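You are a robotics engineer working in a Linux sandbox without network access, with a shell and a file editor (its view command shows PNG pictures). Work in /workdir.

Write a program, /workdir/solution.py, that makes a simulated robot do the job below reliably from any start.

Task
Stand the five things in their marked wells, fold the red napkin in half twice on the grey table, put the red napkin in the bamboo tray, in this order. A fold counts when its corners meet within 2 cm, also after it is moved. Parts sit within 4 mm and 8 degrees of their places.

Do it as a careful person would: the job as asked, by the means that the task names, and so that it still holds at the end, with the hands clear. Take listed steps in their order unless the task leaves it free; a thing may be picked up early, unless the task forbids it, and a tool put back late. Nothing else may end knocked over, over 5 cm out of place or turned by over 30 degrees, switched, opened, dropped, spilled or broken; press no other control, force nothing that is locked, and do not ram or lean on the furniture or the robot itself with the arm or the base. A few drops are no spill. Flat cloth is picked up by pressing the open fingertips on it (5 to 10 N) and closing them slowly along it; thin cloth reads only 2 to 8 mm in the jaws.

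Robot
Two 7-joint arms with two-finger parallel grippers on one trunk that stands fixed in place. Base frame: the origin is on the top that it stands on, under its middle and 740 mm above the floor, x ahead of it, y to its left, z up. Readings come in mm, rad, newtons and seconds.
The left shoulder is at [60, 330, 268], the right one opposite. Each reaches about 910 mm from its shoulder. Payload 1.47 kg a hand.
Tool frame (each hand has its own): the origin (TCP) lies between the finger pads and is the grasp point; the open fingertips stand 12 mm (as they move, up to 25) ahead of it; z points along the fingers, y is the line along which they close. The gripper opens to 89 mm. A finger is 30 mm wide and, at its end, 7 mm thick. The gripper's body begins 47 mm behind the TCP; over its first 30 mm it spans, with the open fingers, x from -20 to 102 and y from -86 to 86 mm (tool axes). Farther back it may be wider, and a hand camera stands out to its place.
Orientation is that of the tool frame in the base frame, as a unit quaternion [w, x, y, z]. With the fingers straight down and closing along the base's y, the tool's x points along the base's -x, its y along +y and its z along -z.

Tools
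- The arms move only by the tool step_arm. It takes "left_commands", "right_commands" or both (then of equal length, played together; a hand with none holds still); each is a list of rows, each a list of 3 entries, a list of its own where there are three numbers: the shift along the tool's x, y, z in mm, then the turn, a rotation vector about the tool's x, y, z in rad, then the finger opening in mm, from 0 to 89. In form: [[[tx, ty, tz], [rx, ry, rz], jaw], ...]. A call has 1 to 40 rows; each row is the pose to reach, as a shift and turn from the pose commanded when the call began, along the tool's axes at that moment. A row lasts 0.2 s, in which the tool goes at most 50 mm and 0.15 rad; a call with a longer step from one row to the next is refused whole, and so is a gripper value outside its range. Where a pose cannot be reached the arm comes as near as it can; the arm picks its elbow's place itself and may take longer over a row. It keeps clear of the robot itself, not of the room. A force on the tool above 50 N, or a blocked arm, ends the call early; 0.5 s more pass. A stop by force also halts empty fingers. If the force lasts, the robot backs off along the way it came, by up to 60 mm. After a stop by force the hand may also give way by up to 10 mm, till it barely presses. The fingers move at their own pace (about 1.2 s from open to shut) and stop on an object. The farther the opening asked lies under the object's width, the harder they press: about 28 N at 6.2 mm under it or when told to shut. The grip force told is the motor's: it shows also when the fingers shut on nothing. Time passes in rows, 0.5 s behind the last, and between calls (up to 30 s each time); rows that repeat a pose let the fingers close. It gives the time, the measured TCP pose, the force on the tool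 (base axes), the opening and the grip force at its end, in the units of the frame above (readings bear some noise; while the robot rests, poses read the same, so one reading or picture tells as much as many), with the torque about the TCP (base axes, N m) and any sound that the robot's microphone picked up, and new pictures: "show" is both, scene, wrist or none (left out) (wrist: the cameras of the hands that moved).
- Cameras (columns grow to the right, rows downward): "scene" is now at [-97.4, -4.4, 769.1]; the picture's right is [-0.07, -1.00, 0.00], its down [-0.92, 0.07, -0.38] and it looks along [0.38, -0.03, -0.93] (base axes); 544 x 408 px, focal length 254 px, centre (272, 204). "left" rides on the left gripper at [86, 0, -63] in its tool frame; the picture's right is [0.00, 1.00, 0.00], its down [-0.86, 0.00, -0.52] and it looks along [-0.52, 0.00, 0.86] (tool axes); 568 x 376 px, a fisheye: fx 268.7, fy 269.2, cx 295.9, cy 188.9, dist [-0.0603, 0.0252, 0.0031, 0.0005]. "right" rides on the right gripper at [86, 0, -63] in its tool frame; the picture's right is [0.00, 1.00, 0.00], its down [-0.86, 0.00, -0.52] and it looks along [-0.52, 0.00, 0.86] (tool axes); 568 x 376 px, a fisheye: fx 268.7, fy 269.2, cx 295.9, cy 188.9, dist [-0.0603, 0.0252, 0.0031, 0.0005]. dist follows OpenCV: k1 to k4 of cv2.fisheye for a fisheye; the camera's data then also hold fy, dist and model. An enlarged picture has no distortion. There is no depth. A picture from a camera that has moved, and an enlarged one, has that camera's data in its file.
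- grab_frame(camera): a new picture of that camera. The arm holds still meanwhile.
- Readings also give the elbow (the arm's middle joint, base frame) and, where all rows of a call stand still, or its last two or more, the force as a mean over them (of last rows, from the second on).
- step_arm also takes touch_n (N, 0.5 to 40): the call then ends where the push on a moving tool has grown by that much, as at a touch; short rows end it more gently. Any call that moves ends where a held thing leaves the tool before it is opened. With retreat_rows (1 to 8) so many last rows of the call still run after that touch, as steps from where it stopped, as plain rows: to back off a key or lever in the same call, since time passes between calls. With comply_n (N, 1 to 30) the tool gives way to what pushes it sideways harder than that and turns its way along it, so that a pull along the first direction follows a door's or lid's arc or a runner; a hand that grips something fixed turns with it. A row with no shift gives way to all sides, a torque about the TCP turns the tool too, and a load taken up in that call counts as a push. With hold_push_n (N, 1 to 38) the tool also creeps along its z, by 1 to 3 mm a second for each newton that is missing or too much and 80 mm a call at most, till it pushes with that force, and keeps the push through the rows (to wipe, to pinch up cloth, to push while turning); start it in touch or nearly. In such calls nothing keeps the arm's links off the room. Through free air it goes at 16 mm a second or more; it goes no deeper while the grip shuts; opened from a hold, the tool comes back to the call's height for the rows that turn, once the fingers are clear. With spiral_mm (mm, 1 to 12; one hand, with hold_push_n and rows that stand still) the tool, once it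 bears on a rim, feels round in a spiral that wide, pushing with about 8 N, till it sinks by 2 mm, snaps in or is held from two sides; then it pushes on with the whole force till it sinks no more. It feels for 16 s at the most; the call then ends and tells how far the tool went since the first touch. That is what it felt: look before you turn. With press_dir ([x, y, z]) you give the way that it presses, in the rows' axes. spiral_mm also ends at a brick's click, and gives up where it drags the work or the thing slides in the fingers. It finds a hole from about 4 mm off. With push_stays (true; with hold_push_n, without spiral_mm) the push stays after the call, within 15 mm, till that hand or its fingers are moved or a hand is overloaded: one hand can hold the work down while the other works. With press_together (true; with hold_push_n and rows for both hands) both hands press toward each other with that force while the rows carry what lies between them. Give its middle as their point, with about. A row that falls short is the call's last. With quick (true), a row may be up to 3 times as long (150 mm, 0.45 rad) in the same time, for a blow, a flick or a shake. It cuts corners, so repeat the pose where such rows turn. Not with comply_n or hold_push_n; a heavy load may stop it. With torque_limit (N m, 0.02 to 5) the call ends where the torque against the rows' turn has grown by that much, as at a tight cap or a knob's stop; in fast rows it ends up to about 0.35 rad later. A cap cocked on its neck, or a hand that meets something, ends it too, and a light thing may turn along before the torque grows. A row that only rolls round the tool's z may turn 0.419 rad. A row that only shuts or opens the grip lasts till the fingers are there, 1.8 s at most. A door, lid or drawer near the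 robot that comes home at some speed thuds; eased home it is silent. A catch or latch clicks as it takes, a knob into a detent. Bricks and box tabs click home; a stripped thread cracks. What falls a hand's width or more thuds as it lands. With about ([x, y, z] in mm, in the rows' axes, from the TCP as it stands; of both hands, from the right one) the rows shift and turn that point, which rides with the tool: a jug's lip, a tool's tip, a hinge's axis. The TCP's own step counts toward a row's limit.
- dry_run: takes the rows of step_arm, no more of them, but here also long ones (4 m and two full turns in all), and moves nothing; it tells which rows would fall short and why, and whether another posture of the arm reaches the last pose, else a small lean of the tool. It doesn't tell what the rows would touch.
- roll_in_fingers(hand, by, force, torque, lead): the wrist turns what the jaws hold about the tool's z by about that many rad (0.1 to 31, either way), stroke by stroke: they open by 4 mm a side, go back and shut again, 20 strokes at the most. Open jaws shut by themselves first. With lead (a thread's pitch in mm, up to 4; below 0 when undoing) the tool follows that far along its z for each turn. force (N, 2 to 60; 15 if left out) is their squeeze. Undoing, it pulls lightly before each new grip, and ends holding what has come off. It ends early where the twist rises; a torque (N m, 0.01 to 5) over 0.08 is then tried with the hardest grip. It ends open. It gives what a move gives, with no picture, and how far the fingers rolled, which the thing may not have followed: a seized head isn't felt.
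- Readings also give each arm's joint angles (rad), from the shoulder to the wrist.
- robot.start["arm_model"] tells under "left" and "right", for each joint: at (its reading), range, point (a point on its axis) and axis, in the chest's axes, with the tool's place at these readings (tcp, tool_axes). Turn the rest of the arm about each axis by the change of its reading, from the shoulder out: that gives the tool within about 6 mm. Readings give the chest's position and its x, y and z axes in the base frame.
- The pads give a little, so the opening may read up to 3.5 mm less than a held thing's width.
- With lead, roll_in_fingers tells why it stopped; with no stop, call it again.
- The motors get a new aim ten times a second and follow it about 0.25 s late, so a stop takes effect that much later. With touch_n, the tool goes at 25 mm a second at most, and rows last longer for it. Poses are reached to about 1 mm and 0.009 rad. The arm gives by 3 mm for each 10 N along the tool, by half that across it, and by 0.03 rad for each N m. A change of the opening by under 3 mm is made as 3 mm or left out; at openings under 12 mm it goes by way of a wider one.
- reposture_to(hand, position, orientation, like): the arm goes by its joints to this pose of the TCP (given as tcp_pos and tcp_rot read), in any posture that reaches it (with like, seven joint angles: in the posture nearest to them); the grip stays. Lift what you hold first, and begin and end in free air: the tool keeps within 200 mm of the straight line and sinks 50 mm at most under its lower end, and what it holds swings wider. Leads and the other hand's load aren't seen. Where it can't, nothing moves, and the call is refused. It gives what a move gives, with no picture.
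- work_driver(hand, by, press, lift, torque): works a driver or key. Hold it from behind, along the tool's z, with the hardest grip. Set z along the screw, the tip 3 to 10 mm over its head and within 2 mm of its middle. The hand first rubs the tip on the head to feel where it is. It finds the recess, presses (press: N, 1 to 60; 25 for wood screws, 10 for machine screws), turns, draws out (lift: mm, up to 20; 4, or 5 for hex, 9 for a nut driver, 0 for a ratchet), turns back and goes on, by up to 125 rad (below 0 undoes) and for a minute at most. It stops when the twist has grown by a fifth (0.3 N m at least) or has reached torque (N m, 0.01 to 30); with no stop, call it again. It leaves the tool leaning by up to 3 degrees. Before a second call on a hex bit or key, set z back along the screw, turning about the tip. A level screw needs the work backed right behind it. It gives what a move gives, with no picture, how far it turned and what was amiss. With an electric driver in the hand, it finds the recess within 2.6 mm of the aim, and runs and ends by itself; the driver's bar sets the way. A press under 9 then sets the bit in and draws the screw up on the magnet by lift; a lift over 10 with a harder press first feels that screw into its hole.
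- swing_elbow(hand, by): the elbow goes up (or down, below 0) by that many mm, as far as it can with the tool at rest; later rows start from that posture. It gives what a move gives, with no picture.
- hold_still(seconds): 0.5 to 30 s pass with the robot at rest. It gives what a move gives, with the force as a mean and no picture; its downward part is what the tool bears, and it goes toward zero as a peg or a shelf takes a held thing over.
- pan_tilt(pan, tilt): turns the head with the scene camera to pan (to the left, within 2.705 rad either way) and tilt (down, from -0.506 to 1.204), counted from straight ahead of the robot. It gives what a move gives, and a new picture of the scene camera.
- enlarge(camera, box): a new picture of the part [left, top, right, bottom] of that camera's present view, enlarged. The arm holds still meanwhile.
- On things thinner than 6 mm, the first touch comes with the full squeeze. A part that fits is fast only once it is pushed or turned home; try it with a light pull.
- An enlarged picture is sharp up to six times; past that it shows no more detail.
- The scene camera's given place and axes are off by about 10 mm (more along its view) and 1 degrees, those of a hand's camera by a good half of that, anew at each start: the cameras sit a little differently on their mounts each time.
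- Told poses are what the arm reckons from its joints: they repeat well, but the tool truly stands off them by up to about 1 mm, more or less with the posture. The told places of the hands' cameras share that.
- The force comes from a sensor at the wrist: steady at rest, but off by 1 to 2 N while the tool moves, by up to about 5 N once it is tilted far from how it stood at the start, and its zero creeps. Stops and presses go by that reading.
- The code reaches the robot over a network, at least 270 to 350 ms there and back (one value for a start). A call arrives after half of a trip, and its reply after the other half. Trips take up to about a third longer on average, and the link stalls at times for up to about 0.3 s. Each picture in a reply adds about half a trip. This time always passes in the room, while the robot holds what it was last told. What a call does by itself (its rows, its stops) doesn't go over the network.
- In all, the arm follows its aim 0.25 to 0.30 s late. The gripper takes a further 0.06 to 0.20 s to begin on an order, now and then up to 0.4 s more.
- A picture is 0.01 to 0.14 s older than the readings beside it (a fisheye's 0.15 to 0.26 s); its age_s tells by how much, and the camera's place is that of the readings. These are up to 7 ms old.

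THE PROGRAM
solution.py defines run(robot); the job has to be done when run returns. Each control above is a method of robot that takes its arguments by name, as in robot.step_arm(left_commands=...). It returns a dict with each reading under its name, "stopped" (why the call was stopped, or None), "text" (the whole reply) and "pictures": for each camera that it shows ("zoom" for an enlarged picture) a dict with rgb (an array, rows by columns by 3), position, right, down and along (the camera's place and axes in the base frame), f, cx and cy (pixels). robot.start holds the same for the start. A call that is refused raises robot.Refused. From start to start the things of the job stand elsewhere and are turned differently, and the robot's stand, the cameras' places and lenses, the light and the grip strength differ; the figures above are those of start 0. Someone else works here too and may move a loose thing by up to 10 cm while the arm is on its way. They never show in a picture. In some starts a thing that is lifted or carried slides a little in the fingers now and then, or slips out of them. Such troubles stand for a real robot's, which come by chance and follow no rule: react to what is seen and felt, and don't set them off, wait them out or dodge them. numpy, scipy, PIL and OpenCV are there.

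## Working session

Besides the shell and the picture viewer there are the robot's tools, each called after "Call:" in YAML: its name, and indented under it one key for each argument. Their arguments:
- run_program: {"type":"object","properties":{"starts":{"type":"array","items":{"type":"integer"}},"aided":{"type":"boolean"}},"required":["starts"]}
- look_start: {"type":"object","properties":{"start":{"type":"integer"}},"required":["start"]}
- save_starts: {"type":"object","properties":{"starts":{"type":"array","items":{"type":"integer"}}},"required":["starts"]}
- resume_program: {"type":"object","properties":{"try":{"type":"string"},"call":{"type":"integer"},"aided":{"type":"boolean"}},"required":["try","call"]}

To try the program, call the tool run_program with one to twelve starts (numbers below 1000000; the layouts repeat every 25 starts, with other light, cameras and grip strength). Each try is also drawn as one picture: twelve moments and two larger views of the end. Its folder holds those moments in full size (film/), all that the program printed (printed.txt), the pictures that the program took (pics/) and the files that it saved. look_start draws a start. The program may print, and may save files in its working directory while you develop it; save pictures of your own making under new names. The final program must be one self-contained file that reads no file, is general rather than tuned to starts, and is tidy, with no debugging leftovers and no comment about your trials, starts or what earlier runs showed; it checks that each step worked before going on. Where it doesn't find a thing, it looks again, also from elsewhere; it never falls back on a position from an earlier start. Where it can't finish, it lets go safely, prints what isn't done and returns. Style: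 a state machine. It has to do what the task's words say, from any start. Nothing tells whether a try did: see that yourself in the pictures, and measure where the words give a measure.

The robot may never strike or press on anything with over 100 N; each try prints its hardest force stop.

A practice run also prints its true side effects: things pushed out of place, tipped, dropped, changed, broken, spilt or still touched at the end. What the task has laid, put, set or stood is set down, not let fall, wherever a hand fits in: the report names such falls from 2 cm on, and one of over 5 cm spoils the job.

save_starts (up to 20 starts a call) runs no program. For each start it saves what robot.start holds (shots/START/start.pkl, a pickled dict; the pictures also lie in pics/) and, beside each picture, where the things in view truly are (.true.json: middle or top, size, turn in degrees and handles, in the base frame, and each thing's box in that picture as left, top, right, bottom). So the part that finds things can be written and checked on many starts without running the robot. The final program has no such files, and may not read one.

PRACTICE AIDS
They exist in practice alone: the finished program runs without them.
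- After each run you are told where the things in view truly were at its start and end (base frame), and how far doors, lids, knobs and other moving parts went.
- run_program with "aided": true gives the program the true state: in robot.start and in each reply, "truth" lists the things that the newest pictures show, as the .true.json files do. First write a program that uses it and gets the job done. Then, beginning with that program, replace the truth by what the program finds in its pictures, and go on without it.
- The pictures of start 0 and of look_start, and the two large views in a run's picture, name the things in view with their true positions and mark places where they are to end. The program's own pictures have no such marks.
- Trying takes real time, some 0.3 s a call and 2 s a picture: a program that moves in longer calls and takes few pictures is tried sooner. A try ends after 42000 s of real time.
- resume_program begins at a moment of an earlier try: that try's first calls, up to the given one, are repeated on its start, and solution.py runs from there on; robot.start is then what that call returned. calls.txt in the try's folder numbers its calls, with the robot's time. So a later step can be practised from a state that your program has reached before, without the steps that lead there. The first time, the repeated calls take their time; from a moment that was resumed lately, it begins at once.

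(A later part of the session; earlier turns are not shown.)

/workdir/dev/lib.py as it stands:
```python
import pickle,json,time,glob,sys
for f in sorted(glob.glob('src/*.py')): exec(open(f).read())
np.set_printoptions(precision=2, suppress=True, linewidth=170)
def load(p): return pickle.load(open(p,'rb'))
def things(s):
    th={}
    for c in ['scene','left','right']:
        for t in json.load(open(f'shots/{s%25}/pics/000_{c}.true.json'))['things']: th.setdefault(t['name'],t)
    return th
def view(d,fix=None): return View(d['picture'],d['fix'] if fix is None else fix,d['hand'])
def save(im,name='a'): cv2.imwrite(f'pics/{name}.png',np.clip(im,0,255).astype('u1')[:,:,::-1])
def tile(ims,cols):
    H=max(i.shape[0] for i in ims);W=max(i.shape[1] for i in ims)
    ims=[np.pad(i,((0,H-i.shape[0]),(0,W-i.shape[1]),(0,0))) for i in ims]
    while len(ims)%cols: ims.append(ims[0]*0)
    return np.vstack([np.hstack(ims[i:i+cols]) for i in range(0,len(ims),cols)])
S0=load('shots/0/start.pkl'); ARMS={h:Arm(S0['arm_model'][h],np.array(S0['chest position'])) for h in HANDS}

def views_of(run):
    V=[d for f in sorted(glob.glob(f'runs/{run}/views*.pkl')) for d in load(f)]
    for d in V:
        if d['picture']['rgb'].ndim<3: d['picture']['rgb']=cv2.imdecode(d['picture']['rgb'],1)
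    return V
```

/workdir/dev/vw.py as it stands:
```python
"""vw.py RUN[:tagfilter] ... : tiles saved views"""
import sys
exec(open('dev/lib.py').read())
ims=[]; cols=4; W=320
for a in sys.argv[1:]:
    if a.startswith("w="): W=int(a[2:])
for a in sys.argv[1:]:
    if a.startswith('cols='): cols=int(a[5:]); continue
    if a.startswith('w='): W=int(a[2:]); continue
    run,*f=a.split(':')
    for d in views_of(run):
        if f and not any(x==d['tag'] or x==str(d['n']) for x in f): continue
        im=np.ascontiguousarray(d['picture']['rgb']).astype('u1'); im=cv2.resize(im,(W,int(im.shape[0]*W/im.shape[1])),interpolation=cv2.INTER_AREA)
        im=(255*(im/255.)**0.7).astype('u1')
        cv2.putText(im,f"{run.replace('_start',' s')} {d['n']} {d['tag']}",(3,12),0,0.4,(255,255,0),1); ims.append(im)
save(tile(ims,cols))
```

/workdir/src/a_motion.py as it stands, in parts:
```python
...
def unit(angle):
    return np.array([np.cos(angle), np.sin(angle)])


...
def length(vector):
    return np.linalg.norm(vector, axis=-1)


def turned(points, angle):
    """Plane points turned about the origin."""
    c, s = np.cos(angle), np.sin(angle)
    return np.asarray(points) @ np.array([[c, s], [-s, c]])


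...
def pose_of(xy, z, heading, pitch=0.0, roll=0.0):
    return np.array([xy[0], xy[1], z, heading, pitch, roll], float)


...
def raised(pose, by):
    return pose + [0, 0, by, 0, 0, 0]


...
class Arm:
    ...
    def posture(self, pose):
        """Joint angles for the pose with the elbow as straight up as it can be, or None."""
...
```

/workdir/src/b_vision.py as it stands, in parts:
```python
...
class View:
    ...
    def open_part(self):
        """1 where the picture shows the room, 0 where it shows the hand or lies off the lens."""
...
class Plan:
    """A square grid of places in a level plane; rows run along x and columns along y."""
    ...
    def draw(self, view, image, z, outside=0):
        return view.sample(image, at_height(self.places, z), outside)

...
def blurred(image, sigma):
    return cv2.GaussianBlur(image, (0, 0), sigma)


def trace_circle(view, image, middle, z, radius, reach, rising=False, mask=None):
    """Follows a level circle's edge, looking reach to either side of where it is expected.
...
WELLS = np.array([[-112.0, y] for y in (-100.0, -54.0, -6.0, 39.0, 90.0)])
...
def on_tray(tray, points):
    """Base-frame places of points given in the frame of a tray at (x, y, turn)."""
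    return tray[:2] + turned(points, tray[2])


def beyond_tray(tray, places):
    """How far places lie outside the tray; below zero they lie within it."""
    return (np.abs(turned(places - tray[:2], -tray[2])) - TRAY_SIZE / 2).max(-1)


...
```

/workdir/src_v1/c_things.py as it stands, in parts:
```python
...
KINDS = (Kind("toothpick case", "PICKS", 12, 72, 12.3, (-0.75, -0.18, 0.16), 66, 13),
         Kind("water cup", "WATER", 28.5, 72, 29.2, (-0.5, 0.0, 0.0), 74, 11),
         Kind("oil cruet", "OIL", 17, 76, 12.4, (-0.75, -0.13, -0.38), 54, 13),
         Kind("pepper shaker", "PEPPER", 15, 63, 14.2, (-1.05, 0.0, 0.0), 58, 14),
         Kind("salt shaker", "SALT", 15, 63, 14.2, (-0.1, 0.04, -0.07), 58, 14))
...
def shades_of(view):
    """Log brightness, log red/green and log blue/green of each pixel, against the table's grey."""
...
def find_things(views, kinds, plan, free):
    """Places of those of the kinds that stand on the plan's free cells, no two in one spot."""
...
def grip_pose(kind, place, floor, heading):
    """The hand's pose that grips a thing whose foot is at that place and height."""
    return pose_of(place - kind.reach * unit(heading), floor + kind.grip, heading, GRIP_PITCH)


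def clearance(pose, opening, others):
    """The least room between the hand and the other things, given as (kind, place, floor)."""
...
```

View /workdir/pics/a.png

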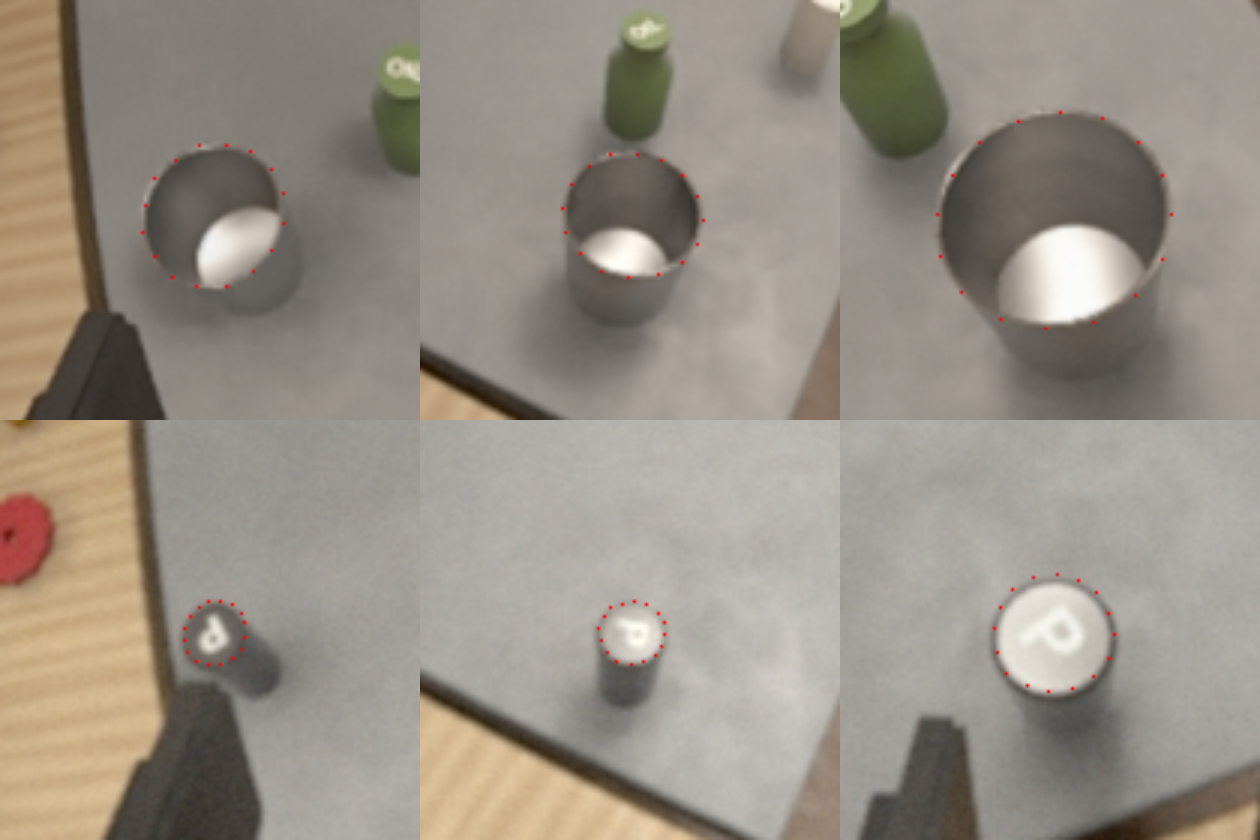

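```bash
cd /workdir && ls runs | sed 's/_start.*//' | uniq -c | tr '\n' ';'; ls runs/041_start3; grep -il 'left the tool' runs/*/calls.log; grep -h -B1 'left the tool' runs/*/calls.log | grep -v '^ *>' | cut -c1-200; for r in 041_start11 041_start13; do grep -E 'top (PICKS|WATER|OIL|PEPPER|SALT) 95|Trouble' runs/$r/log.txt | head -7; done; sed -n '/^109/,/^113/p' runs/041_start3/calls.log | cut -c1-220
```

```text
      1 002;      1 004;      1 005;      4 006;      1 007;      1 008;      3 009;      1 010;     12 011;      4 012;      1 013;      6 014;      2 015;      1 016;      1 017;      1 018;      8 019;      1 020;      1 021;      1 022;      1 023;      1 024;      1 025;      1 026;      1 027;      1 028;      1 029;      1 030;      1 031;      1 032;      1 033;      1 034;      1 035;      1 036;      1 037;      1 038;      1 039;      1 040;     10 041;      1 042;      1 043;      1 044;      1 045;      1 046;      1 047;      1 048;      1 049;      1 050;      1 051;      1 052;      1 053;      1 054;      1 055;calls.log
calls.txt
film
film.png
log.txt
pics
printed.txt
solution.py
views.pkl
runs/018_start5/calls.log
runs/019_start1/calls.log
runs/019_start11/calls.log
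runs/019_start13/calls.log
runs/024_start0/calls.log
runs/028_start0/calls.log
runs/041_start11/calls.log
runs/041_start13/calls.log
runs/041_start19/calls.log
runs/041_start3/calls.log
runs/041_start4/calls.log
runs/045_start0/calls.log
runs/047_start0/calls.log
43 step_arm {'left_commands': 21, 'right_commands': 21, 'hold_push_n': 7.0} real 786 t=328.1 |l [166.2, 54.3, 25.4] F[0.4, 0.0, 0.0] gap 21.6 gf 0.0 |r [291.3, -86.0, 25.3] F[-0.8, -0.5, 1.1] gap 21.1
--
--
58 step_arm {'left_commands': 21, 'right_commands': 21, 'hold_push_n': 7.0} real 895 t=368.3 |l [166.1, 53.6, 25.2] F[0.9, 0.2, 0.2] gap 22.8 gf 0.0 |r [291.8, -85.1, 24.2] F[-0.4, -0.6, 1.9] gap 33.6
--
--
72 step_arm {'left_commands': 21, 'right_commands': 21, 'hold_push_n': 7.0} real 1006 t=404.4 |l [165.9, 54.1, 24.8] F[0.5, -0.1, -0.2] gap 32.8 gf 0.1 |r [291.6, -86.3, 24.4] F[-0.7, -0.8, 2.6] gap 3
--
--
315 step_arm {'left_commands': 6, 'right_commands': 6} real 3018 t=649.8 |l [346.3, -25.5, 33.4] F[-0.3, 0.2, 0.0] gap 40.0 gf 0.0 |r [467.9, -229.0, 33.0] F[-0.2, 0.0, 1.1] gap 40.0 gf 0.1 None
316 step_arm {'left_commands': 21, 'right_commands': 21, 'hold_push_n': 7.0} real 3077 t=655.5 |l [346.8, -28.5, 26.9] F[0.5, 0.3, 1.5] gap 14.1 gf 0.5 |r [468.7, -228.8, 28.2] F[-0.1, 0.1, 1.4] gap 1
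--
165 step_arm {'right_commands': 1} real 1145 t=277.6 |r [316.8, -366.4, 58.3] F[0.8, 0.6, -0.6] gap 29.7 gf 18.8 None
166 step_arm {'right_commands': 17} real 1155 t=279.3 |r [318.9, -290.8, 153.1] F[0.8, 0.6, -0.3] gap 22.1 gf 0.1 stopped in row 6 (right hand): the held thing left the tool; the commanded pose is now
--
26 step_arm {'right_commands': 1} real 193 t=49.3 |r [179.3, -439.2, 66.1] F[1.4, -1.3, 0.9] gap 24.0 gf 21.6 None
27 step_arm {'right_commands': 25} real 202 t=51.1 |r [199.2, -384.6, 161.3] F[1.5, -1.4, 0.5] gap 15.6 gf 0.1 stopped in row 5 (right hand): the held thing left the tool; the commanded pose is now th
--
9 step_arm {'left_commands': 6, 'right_commands': 6} real 77 t=360.9 |l [311.5, 55.4, 32.7] F[0.4, -0.7, -0.1] gap 31.6 gf 0.1 |r [408.1, -123.1, 33.0] F[0.0, -0.3, 0.3] gap 32.4 gf 0.0 None
10 step_arm {'left_commands': 21, 'right_commands': 21, 'hold_push_n': 7.0} real 178 t=367.7 |l [312.5, 54.5, 26.3] F[0.6, -0.3, 1.7] gap 4.0 gf 0.6 |r [409.4, -122.2, 26.7] F[-0.4, -0.1, 0.7] gap 1.6
--
7 step_arm {'right_commands': 10, 'hold_push_n': 20} real 220 t=494.8 |r [432.8, 8.7, 16.6] F[-0.9, -0.9, 13.7] gap 46.0 gf 6.3 None
8 step_arm {'right_commands': 1} real 241 t=496.0 |r [430.6, 6.1, 38.6] F[0.1, 0.0, 0.0] gap 38.4 gf 0.1 stopped in row 1 (right hand): the held thing left the tool; the commanded pose is now the meas
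--
228 step_arm {'left_commands': 14, 'right_commands': 14, 'hold_push_n': 8.0} real 2065 t=462.7 |l [413.3, 21.2, 26.1] F[-0.2, 0.7, 8.8] gap 0.0 gf 19.1 |r [304.8, -117.2, 27.3] F[-1.3, 0.8, 9.0] gap 0
229 step_arm {'left_commands': 1, 'right_commands': 1} real 2078 t=463.8 |l [410.9, 22.6, 35.0] F[0.3, -1.4, -0.6] gap 0.0 gf 18.8 |r [303.9, -118.1, 37.8] F[0.4, 0.6, -0.9] gap 0.0 gf 18.9 stopped in
--
364 step_arm {'left_commands': 14, 'right_commands': 14, 'hold_push_n': 8.0} real 4426 t=858.7 |l [179.0, -5.5, 27.0] F[0.1, -0.4, 8.0] gap 5.3 gf 2.7 |r [406.5, 33.2, 27.4] F[-0.5, 1.1, 8.7] gap 5.6 
365 step_arm {'left_commands': 1, 'right_commands': 1} real 4439 t=859.9 |l [178.8, -3.1, 37.1] F[0.1, -1.0, -0.4] gap 0.0 gf 14.8 |r [404.6, 30.7, 35.5] F[0.1, 0.5, -0.5] gap 2.0 gf 12.7 stopped in r
--
154 step_arm {'left_commands': 14, 'right_commands': 14, 'hold_push_n': 8.0} real 974 t=285.5 |l [251.2, 26.2, 25.6] F[-1.6, 0.9, 10.3] gap 0.0 gf 22.9 |r [325.9, -137.9, 27.8] F[0.7, -0.1, 7.0] gap 7
155 step_arm {'left_commands': 1, 'right_commands': 1} real 984 t=286.7 |l [249.5, 28.4, 35.8] F[-0.1, 0.3, 0.5] gap 0.0 gf 22.4 |r [324.2, -139.6, 38.4] F[0.4, -0.2, 0.3] gap 2.0 gf 11.7 stopped in r
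--
182 step_arm {'left_commands': 18, 'right_commands': 18} real 1540 t=365.4 |l [213.6, -272.3, 349.0] F[-0.2, 0.3, -0.1] gap 1.2 gf 27.8 |r [424.0, -271.4, 350.2] F[-0.2, -0.2, 0.0] gap 1.6 gf 25.6 Non
183 step_arm {'left_commands': 11, 'right_commands': 11, 'touch_n': 3} real 1577 t=368.2 |l [173.7, -272.7, 349.5] F[0.3, -0.3, -0.6] gap 0.0 gf 22.9 |r [462.4, -271.0, 349.7] F[0.3, -0.1, 0.0] gap 1.
--
282 step_arm {'left_commands': 14, 'right_commands': 14, 'hold_push_n': 8.0} real 2275 t=540.7 |l [278.5, 42.5, 27.7] F[0.5, 0.2, 8.0] gap 4.8 gf 4.6 |r [405.0, -89.6, 27.7] F[1.0, -1.1, 7.8] gap 1.2 
283 step_arm {'left_commands': 1, 'right_commands': 1} real 2290 t=541.9 |l [277.0, 44.0, 37.1] F[0.5, 0.1, -0.4] gap 1.7 gf 28.3 |r [402.6, -91.0, 37.0] F[0.0, -0.4, 0.1] gap 0.5 gf 0.0 stopped in ro
--
390 step_arm {'left_commands': 2} real 4097 t=836.7 |l [233.5, -270.6, 409.9] F[0.7, -0.1, -0.9] gap 0.7 gf 28.3 None
391 reposture_to {'hand': 'left', 'position': [363.1992529372694, 640.1031522350845, 263.5432384875137]} real 4124 t=839.3 |l [500.1, 347.3, 278.5] F[-0.6, 9.3, 1.1] gap 0.0 gf 22.7 stopped (left hand
--
112 step_arm {'right_commands': 1} real 640 t=208.0 |r [427.6, -148.8, 58.2] F[-1.6, 0.2, 0.7] gap 29.2 gf 27.8 None
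113 step_arm {'right_commands': 16} real 645 t=209.9 |r [432.6, -91.9, 153.0] F[-1.4, -0.6, 0.7] gap 21.5 gf 0.0 stopped in row 6 (right hand): the held thing left the tool; the commanded pose is now 
--
242 step_arm {'left_commands': 14, 'right_commands': 14, 'hold_push_n': 8.0} real 2375 t=505.4 |l [238.1, -45.1, 26.1] F[-0.4, 0.7, 9.7] gap 1.6 gf 27.8 |r [406.2, -89.8, 25.9] F[-1.4, -0.4, 8.0] gap 
243 step_arm {'left_commands': 1, 'right_commands': 1} real 2389 t=506.6 |l [236.9, -42.7, 35.3] F[0.2, -0.1, -0.1] gap 1.6 gf 28.0 |r [404.5, -91.0, 35.6] F[-0.1, -0.1, 0.2] gap 0.0 gf 22.0 stopped i
--
298 step_arm {'right_commands': 16, 'hold_push_n': 8.0} real 3642 t=648.8 |r [432.8, 71.4, 26.2] F[-0.2, 0.1, 7.4] gap 0.0 gf 22.8 None
299 step_arm {'right_commands': 1} real 3655 t=650.1 |r [431.3, 68.9, 35.0] F[0.0, -0.3, 0.2] gap 0.0 gf 22.7 stopped in row 1 (right hand): the held thing left the tool; the commanded pose is now the
--
324 step_arm {'left_commands': 14, 'right_commands': 14, 'hold_push_n': 8.0} real 4093 t=724.4 |l [202.1, 47.4, 26.1] F[0.4, 0.1, 5.5] gap 0.0 gf 23.1 |r [326.6, -110.3, 25.5] F[-1.2, -0.6, 8.3] gap 3
325 step_arm {'left_commands': 1, 'right_commands': 1} real 4106 t=725.5 |l [201.6, 50.2, 36.8] F[0.2, 0.0, 0.1] gap 0.0 gf 23.1 |r [325.5, -111.2, 36.2] F[0.0, 0.2, 0.2] gap 1.6 gf 22.6 stopped in ro
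--
6 step_arm {'left_commands': 16, 'right_commands': 16, 'hold_push_n': 8} real 108 t=390.1 |l [178.8, 41.8, 26.3] F[-0.3, -2.2, 4.9] gap 1.6 gf 27.9 |r [178.4, -86.5, 26.2] F[-1.8, 0.1, 8.9] gap 2.0 gf
7 step_arm {'left_commands': 1, 'right_commands': 1} real 124 t=391.2 |l [178.7, 44.3, 36.8] F[0.6, -0.7, -0.4] gap 1.6 gf 28.0 |r [177.5, -89.2, 36.9] F[0.2, 0.2, -0.1] gap 0.4 gf 0.2 stopped in row 
--
50 step_arm {'left_commands': 5, 'right_commands': 5, 'hold_push_n': 14} real 1148 t=486.7 |l [221.8, 41.9, 18.3] F[0.4, -0.5, 9.3] gap 67.6 gf 3.0 |r [416.4, 44.1, 19.4] F[0.2, -0.5, 7.9] gap 67.2 gf
51 step_arm {'left_commands': 1, 'right_commands': 1} real 1161 t=487.9 |l [220.4, 44.2, 28.5] F[0.4, -1.2, -0.5] gap 64.8 gf 0.1 |r [413.9, 41.6, 27.6] F[0.2, 0.0, 0.0] gap 65.2 gf 0.1 stopped in row
   top PICKS 95.0 [ 1.6  -0.29]
   top WATER 95.0 [ 0.75 -0.05]
   top OIL 95.0 [ 1.1  -0.62]
   top PEPPER 95.0 [0.31 0.59]
   top SALT 95.0 [0.41 0.33]
   top PICKS 95.0 [ 1.63 -0.86]
   top WATER 95.0 [1.51 1.22]
   top OIL 95.0 [ 3.17 -2.48]
   top PEPPER 95.0 [ 2.65 -1.79]
   top SALT 95.0 [2.46 0.77]
Trouble: the left hand does not hold the napkin
Trouble: the napkin does not show
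109 hold_still {'seconds': 0.5} real 623 t=202.4  None
110 grab_frame {'camera': 'right'} real 626
111 step_arm {'right_commands': 5} real 632 t=205.7 |r [427.6, -148.7, 58.3] F[-1.7, 0.0, 0.3] gap 48.5 gf 0.0 None
112 step_arm {'right_commands': 1} real 640 t=208.0 |r [427.6, -148.8, 58.2] F[-1.6, 0.2, 0.7] gap 29.2 gf 27.8 None
113 step_arm {'right_commands': 16} real 645 t=209.9 |r [432.6, -91.9, 153.0] F[-1.4, -0.6, 0.7] gap 21.5 gf 0.0 stopped in row 6 (right hand): the held thing left the tool; the commanded pose is now the measured one
```

```bash
cd /workdir && python3 - <<'EOF'
exec(open('/workdir/dev/lib.py').read())
import collections,os
for d in sorted(glob.glob('runs/*')):
    r=os.path.basename(d)
    if int(r[:3])>41 or not glob.glob(d+'/views*.pkl'): continue
    V=[x for f in glob.glob(d+'/views*.pkl') for x in load(f)]
    c=collections.Counter(x.get('tag','') for x in V)
    if c['survey_things'] or (c['']>3 and int(r[:3])<25): print(r,len(V),c['survey_things'],c['pick'],V[0].get('truth') is not None,end=' | ')
EOF
python3 dev/vw.py 041_start3:lost w=520 cols=3
```

```text
019_start2 50 10 5 True | 019_start6 47 10 5 True | 041_start0 64 10 5 True | 041_start11 57 10 5 True | 041_start13 126 10 5 True | 041_start14 51 10 5 True | 041_start17 103 30 15 True | 041_start19 66 12 6 True | 041_start20 137 34 17 True | 041_start3 28 8 4 True | 041_start4 58 10 5 True | 041_start9 67 10 5 True | 
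```

View /workdir/pics/a.png

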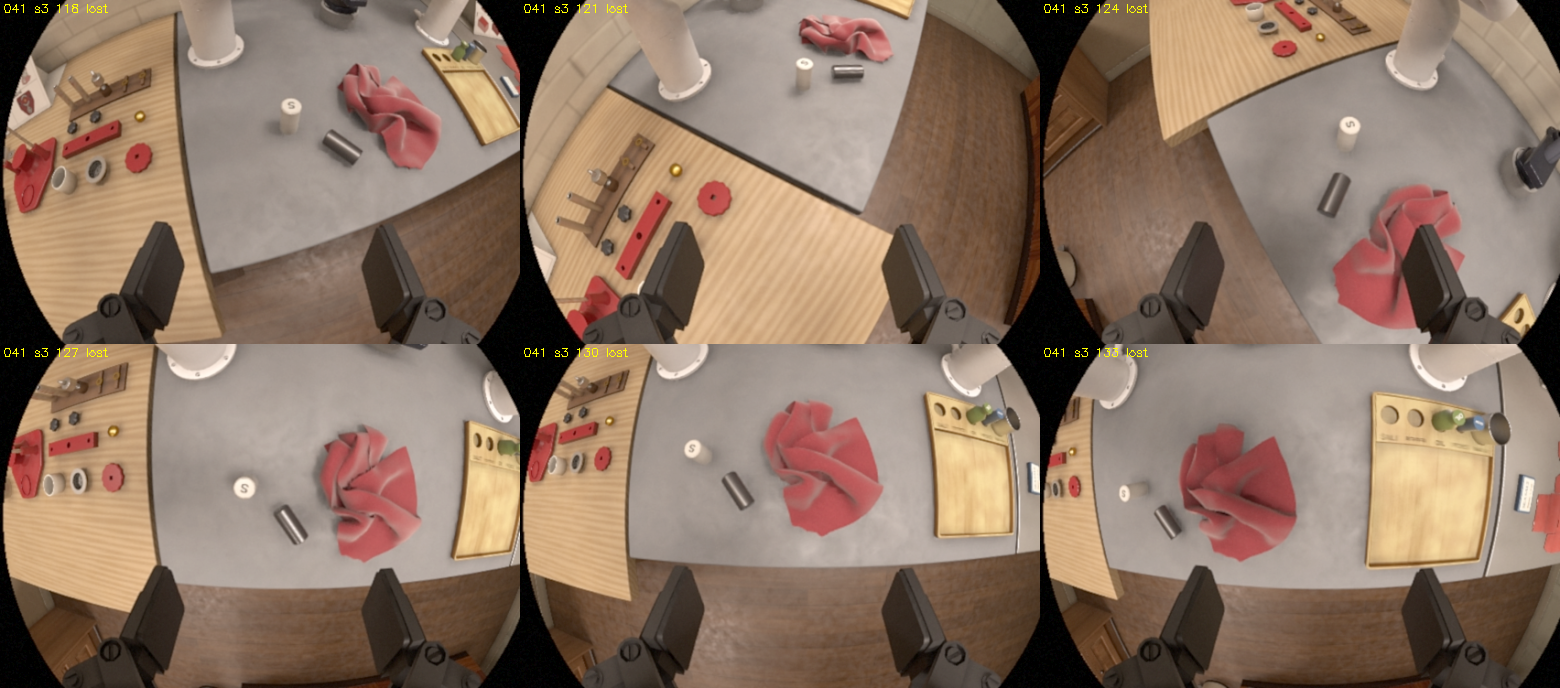

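```bash
cd /workdir && for r in 019_start11 019_start13; do grep -A3 'left the tool' runs/$r/log.txt | cut -c1-200 | head -8; done; python3 - <<'EOF'
exec(open('/workdir/dev/lib.py').read())
for r in ('019_start11','019_start13'):
    V=views_of(r)
    for name in [k.name for k in KINDS]:
        seq=[]
        for d in V:
            for t in d['truth'] or []:
                if t['name']==name:
                    e=(tuple(int(a) for a in t['centre']),t.get('tilt'))
                    if not seq or length(np.subtract(e[0],seq[-1][1][0]))>6: seq.append((d['n'],e))
        print(r,name,seq[:7])
tray=np.array([300.5,270,0]); W={'SALT':0,'PEPPER':1,'OIL':2,'PICKS':3,'WATER':4}
for swap in (0,1):
  if swap: W['SALT'],W['PEPPER']=1,0
  for k in KINDS:
    others=[(o,on_tray(tray,WELLS[W[o.label]]),5.) for o in KINDS if o is not k]
    print(k.label,[(h,round(min(clearance(grip_pose(k,on_tray(tray,WELLS[W[k.label]]),5.,h),op,others) for op in (2*k.radius,2*k.radius+12)),1)) for h in (1.7,1.9,2.07,2.3,2.6)])
for k in KINDS: print({a:b for a,b in things(0).get(k.name,{}).items() if a in('size','foot_top_z')},k.name)
EOF
```

```text
Trouble: stopped in row 6 (right hand): the held thing left the tool; the commanded pose is now the measured one
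STATE recover 279.3 call 166
STATE locate_tray 282.0 call 168
STATE measure_wells 286.5 call 171
Trouble: stopped in row 5 (right hand): the held thing left the tool; the commanded pose is now the measured one
STATE recover 51.1 call 27
   feel False [([199.2, -384.6, 43.0], np.float64(0.0), [1.2, -1.4, 0.8])]
STATE locate_tray 60.3 call 30
019_start11 toothpick case []
019_start11 water cup []
019_start11 oil cruet []
019_start11 pepper shaker []
019_start11 salt shaker []
019_start13 toothpick case []
019_start13 water cup []
019_start13 oil cruet []
019_start13 pepper shaker []
019_start13 salt shaker []
PICKS [(1.7, np.float64(0.0)), (1.9, np.float64(0.0)), (2.07, np.float64(0.0)), (2.3, np.float64(0.0)), (2.6, np.float64(0.0))]
WATER [(1.7, np.float64(15.3)), (1.9, np.float64(7.4)), (2.07, np.float64(3.5)), (2.3, np.float64(0.0)), (2.6, np.float64(0.0))]
OIL [(1.7, np.float64(0.0)), (1.9, np.float64(0.0)), (2.07, np.float64(0.0)), (2.3, np.float64(0.0)), (2.6, np.float64(0.0))]
PEPPER [(1.7, np.float64(0.0)), (1.9, np.float64(0.0)), (2.07, np.float64(0.0)), (2.3, np.float64(0.0)), (2.6, np.float64(0.0))]
SALT [(1.7, np.float64(18.6)), (1.9, np.float64(15.2)), (2.07, np.float64(12.1)), (2.3, np.float64(6.1)), (2.6, np.float64(0.0))]
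PICKS [(1.7, np.float64(0.0)), (1.9, np.float64(0.0)), (2.07, np.float64(0.0)), (2.3, np.float64(0.0)), (2.6, np.float64(0.0))]
WATER [(1.7, np.float64(15.3)), (1.9, np.float64(7.4)), (2.07, np.float64(3.5)), (2.3, np.float64(0.0)), (2.6, np.float64(0.0))]
OIL [(1.7, np.float64(0.0)), (1.9, np.float64(0.0)), (2.07, np.float64(0.0)), (2.3, np.float64(0.0)), (2.6, np.float64(0.0))]
PEPPER [(1.7, np.float64(18.6)), (1.9, np.float64(15.2)), (2.07, np.float64(12.1)), (2.3, np.float64(6.1)), (2.6, np.float64(0.0))]
SALT [(1.7, np.float64(0.0)), (1.9, np.float64(0.0)), (2.07, np.float64(0.0)), (2.3, np.float64(0.0)), (2.6, np.float64(0.0))]
{'size': [24.0, 24.0, 72.0], 'foot_top_z': [0.0, 72.0]} toothpick case
{'size': [58.0, 57.0, 72.0], 'foot_top_z': [0.0, 72.0]} water cup
{'size': [34.0, 34.0, 76.0], 'foot_top_z': [0.0, 76.0]} oil cruet
{'size': [30.0, 30.0, 63.0], 'foot_top_z': [0.0, 63.0]} pepper shaker
{'size': [30.0, 30.0, 63.0], 'foot_top_z': [0.0, 63.0]} salt shaker
```

```bash
cd /workdir && python3 - <<'EOF'
exec(open('/workdir/dev/lib.py').read())
W={'SALT':0,'PEPPER':1,'OIL':2,'PICKS':3,'WATER':4}
for ty in (270,320):
  tray=np.array([300.5,ty,0])
  for k in KINDS:
    others=[(o,on_tray(tray,WELLS[W[o.label]]),5.) for o in KINDS if o is not k]; out=[]
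    for pitch in (0.2,0.35,0.5,0.65):
        best=None
        for h in (1.3,1.57,1.8,2.07):
            well=on_tray(tray,WELLS[W[k.label]]); reach=k.reach*pitch/0.8
            pose=pose_of(well-reach*unit(h),5+k.grip+5,h,pitch)
            c=min(clearance(pose,op,others) for op in (2*k.radius,2*k.radius+12))
            ok=ARMS['right'].posture(pose) is not None and ARMS['right'].posture(raised(pose,90)) is not None
            if ok and (best is None or c>best[1]): best=(h,round(float(c),1))
        out.append((pitch,best))
    print(ty,k.label,out)
EOF
grep -h 'wells\|SALT.*PEPPER' runs/0[01]*/log.txt | grep -i salt | cut -c1-150 | sort | uniq -c | sort -rn | head -5; sed -n '/call 118/,/call 165/p' runs/041_start19/log.txt | cut -c1-150 | head -40
```

```text
270 PICKS [(0.2, (1.57, 8.4)), (0.35, (1.57, 7.4)), (0.5, (1.57, 4.7)), (0.65, (1.57, 1.8))]
270 WATER [(0.2, (1.57, 32.3)), (0.35, (1.57, 30.5)), (0.5, (1.57, 28.0)), (0.65, (1.57, 25.7))]
270 OIL [(0.2, (1.57, 18.1)), (0.35, (1.57, 14.7)), (0.5, (1.57, 11.1)), (0.65, (1.57, 7.2))]
270 PEPPER [(0.2, (1.57, 16.0)), (0.35, (1.57, 12.8)), (0.5, (1.57, 9.3)), (0.65, (1.57, 6.6))]
270 SALT [(0.2, (1.57, 18.6)), (0.35, (1.57, 18.5)), (0.5, (1.57, 18.8)), (0.65, (1.57, 19.6))]
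320 PICKS [(0.2, (1.57, 8.4)), (0.35, (1.57, 7.4)), (0.5, (1.57, 4.7)), (0.65, (1.57, 1.8))]
320 WATER [(0.2, (1.57, 32.3)), (0.35, (1.57, 30.5)), (0.5, (1.57, 28.0)), (0.65, (1.57, 25.7))]
320 OIL [(0.2, (1.57, 18.1)), (0.35, (1.57, 14.7)), (0.5, (1.57, 11.1)), (0.65, (1.57, 7.2))]
320 PEPPER [(0.2, (1.57, 16.0)), (0.35, (1.57, 12.8)), (0.5, (1.57, 9.3)), (0.65, (1.57, 6.6))]
320 SALT [(0.2, (1.57, 18.6)), (0.35, (1.57, 18.5)), (0.5, (1.57, 18.8)), (0.65, (1.57, 19.6))]
```

```bash
cd /workdir && cat > dev/ly.py <<'EOF'
def lying_scores(views, kind, plan, turns):
    """How well the kind's two long edges, its ends and its shade fit at each place and turn."""
    size = int(kind.height / 2 + 16)
    offsets = Plan((-size // 2 * 2,) * 2, (size // 2 * 2 + 3,) * 2, plan.cell).places
    scores, counts = np.full((len(turns), *plan.places.shape[:2]), 0.3 * np.log(0.05)), 0.3
    for view in views:
        shades = plan.draw(view, shades_of(view), kind.radius)
        seen = cv2.erode(plan.draw(view, view.open_part(), kind.radius), np.ones((5, 5)))
        straight, slanted = edge_ways(shades, seen)
        match = (1 / (1 + (((shades - kind.shade) / (0.6, 0.13, 0.15)) ** 2).sum(-1))).astype(np.float32)
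        for score, turn in zip(scores, turns):
            along, across = np.moveaxis(turned(offsets, -turn), -1, 0)
            edges = straight * np.cos(2 * turn) + slanted * np.sin(2 * turn)
            mean = lambda image, weights: np.maximum(cv2.filter2D(image, -1, weights / weights.sum()), 0.01)
            within, wide = np.abs(along) < 0.45 * kind.height, np.abs(across) < 0.7 * kind.radius
            sides = [mean(-edges, within * np.exp(-0.5 * ((across - side * 1.05 * kind.radius) / 2.5) ** 2)) for side in (-1, 1)]
            ends = [mean(edges, wide * np.exp(-0.5 * ((along - side * (kind.height / 2 + 2)) / 3.5) ** 2)) for side in (-1, 1)]
            fit = np.sqrt(sides[0] * sides[1]) * (0.3 + ends[0] + ends[1]) * (0.2 + 0.8 * mean(match, 1.0 * within * wide))
            score += seen * np.log(np.maximum(fit, 0.02))
        counts += seen
    return np.exp(scores / counts)
def edge_ways(image, seen):
    along_x, along_y = np.gradient(blurred(image, 0.7), axis=(0, 1))
    xx, yy, xy = [(a * b).sum(-1) for a, b in ((along_x,) * 2, (along_y,) * 2, (along_x, along_y))]
    weight = seen / (xx + yy + 0.05 ** 2)
    return (xx - yy) * weight, 2 * xy * weight
EOF
cat > dev/t24.py <<'EOF'
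exec(open('dev/lib.py').read()); exec(open('dev/ly.py').read())
V=[view(d) for d in views_of('041_start3') if d['tag']=='lost']
P=Plan((40,-560),(540,420),2.0); T=np.radians(np.arange(0,180,10))
for vs in (V[3:],V):
  for k in KINDS:
    t0=time.time(); sc=lying_scores(vs,k,P,T); b=sc.max(0); out=[]
    for i in range(3):
        p=P.places.reshape(-1,2)[b.argmax()]; out.append((round(float(b.max()),2),p.tolist(),int(sc.reshape(len(T),-1)[:,b.argmax()].argmax()*10))); b[length(P.places-p)<40]=0
    print(k.label,out,round(time.time()-t0,1))
V=views_of('041_start17'); sel=[d for d in V if d['n'] in(39,42,46)]
plan=Plan((40,-560),(540,100),2.0); tray=np.array([300.5,270,0])
free=((length(plan.places)>120)&(beyond_tray(tray,plan.places)>5)&(length(plan.places-ARMS['right'].foot)>75))
pl=find_things([view(d) for d in sel[:2]],KINDS[1:],plan,free); print({k.label:p for k,p in pl.items()})
k=KINDS[1]; v=view(sel[2]); shades=blurred(np.log(v.rgb+10),0.6)
for g in ((394,-393),(396,-395),(392,-391)): print(trace_circle(v,60*shades,g,72,k.top,3.0))
EOF
python3 dev/t24.py
```

```text
PICKS [(0.17, [370.0, -172.0], 40), (0.1, [86.0, -492.0], 0), (0.08, [162.0, 418.0], 110)] 1.8
WATER [(0.14, [100.0, -500.0], 90), (0.13, [354.0, -148.0], 30), (0.11, [100.0, -552.0], 90)] 1.7
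OIL [(0.17, [180.0, 340.0], 100), (0.11, [194.0, 218.0], 0), (0.1, [370.0, -174.0], 40)] 1.3
PEPPER [(0.31, [368.0, -174.0], 40), (0.14, [90.0, -558.0], 170), (0.12, [90.0, -490.0], 0)] 2.3
SALT [(0.33, [368.0, -176.0], 30), (0.15, [90.0, -558.0], 170), (0.14, [134.0, 300.0], 80)] 2.3
PICKS [(0.19, [372.0, -172.0], 40), (0.08, [412.0, 190.0], 0), (0.07, [186.0, 192.0], 0)] 3.5
WATER [(0.1, [358.0, -150.0], 30), (0.1, [198.0, 212.0], 0), (0.09, [150.0, 356.0], 120)] 3.6
OIL [(0.16, [176.0, 340.0], 110), (0.11, [374.0, -170.0], 40), (0.11, [192.0, 220.0], 0)] 2.7
PEPPER [(0.35, [370.0, -176.0], 30), (0.1, [174.0, 334.0], 120), (0.09, [92.0, -558.0], 170)] 4.3
SALT [(0.38, [370.0, -174.0], 30), (0.14, [136.0, 338.0], 100), (0.13, [132.0, 292.0], 80)] 4.1
{'WATER': array([ 400., -452.]), 'OIL': array([ 358., -302.]), 'PEPPER': array([ 216., -188.]), 'SALT': array([ 430., -212.])}
(array([ 393.94, -392.53]), np.float64(28.289908866141023), np.float64(0.8194444444444444))
(array([ 393.84, -392.51]), np.float64(28.305885053655043), np.float64(0.8194444444444444))
(array([ 393.8 , -392.47]), np.float64(28.274755403080555), np.float64(0.8194444444444444))
```

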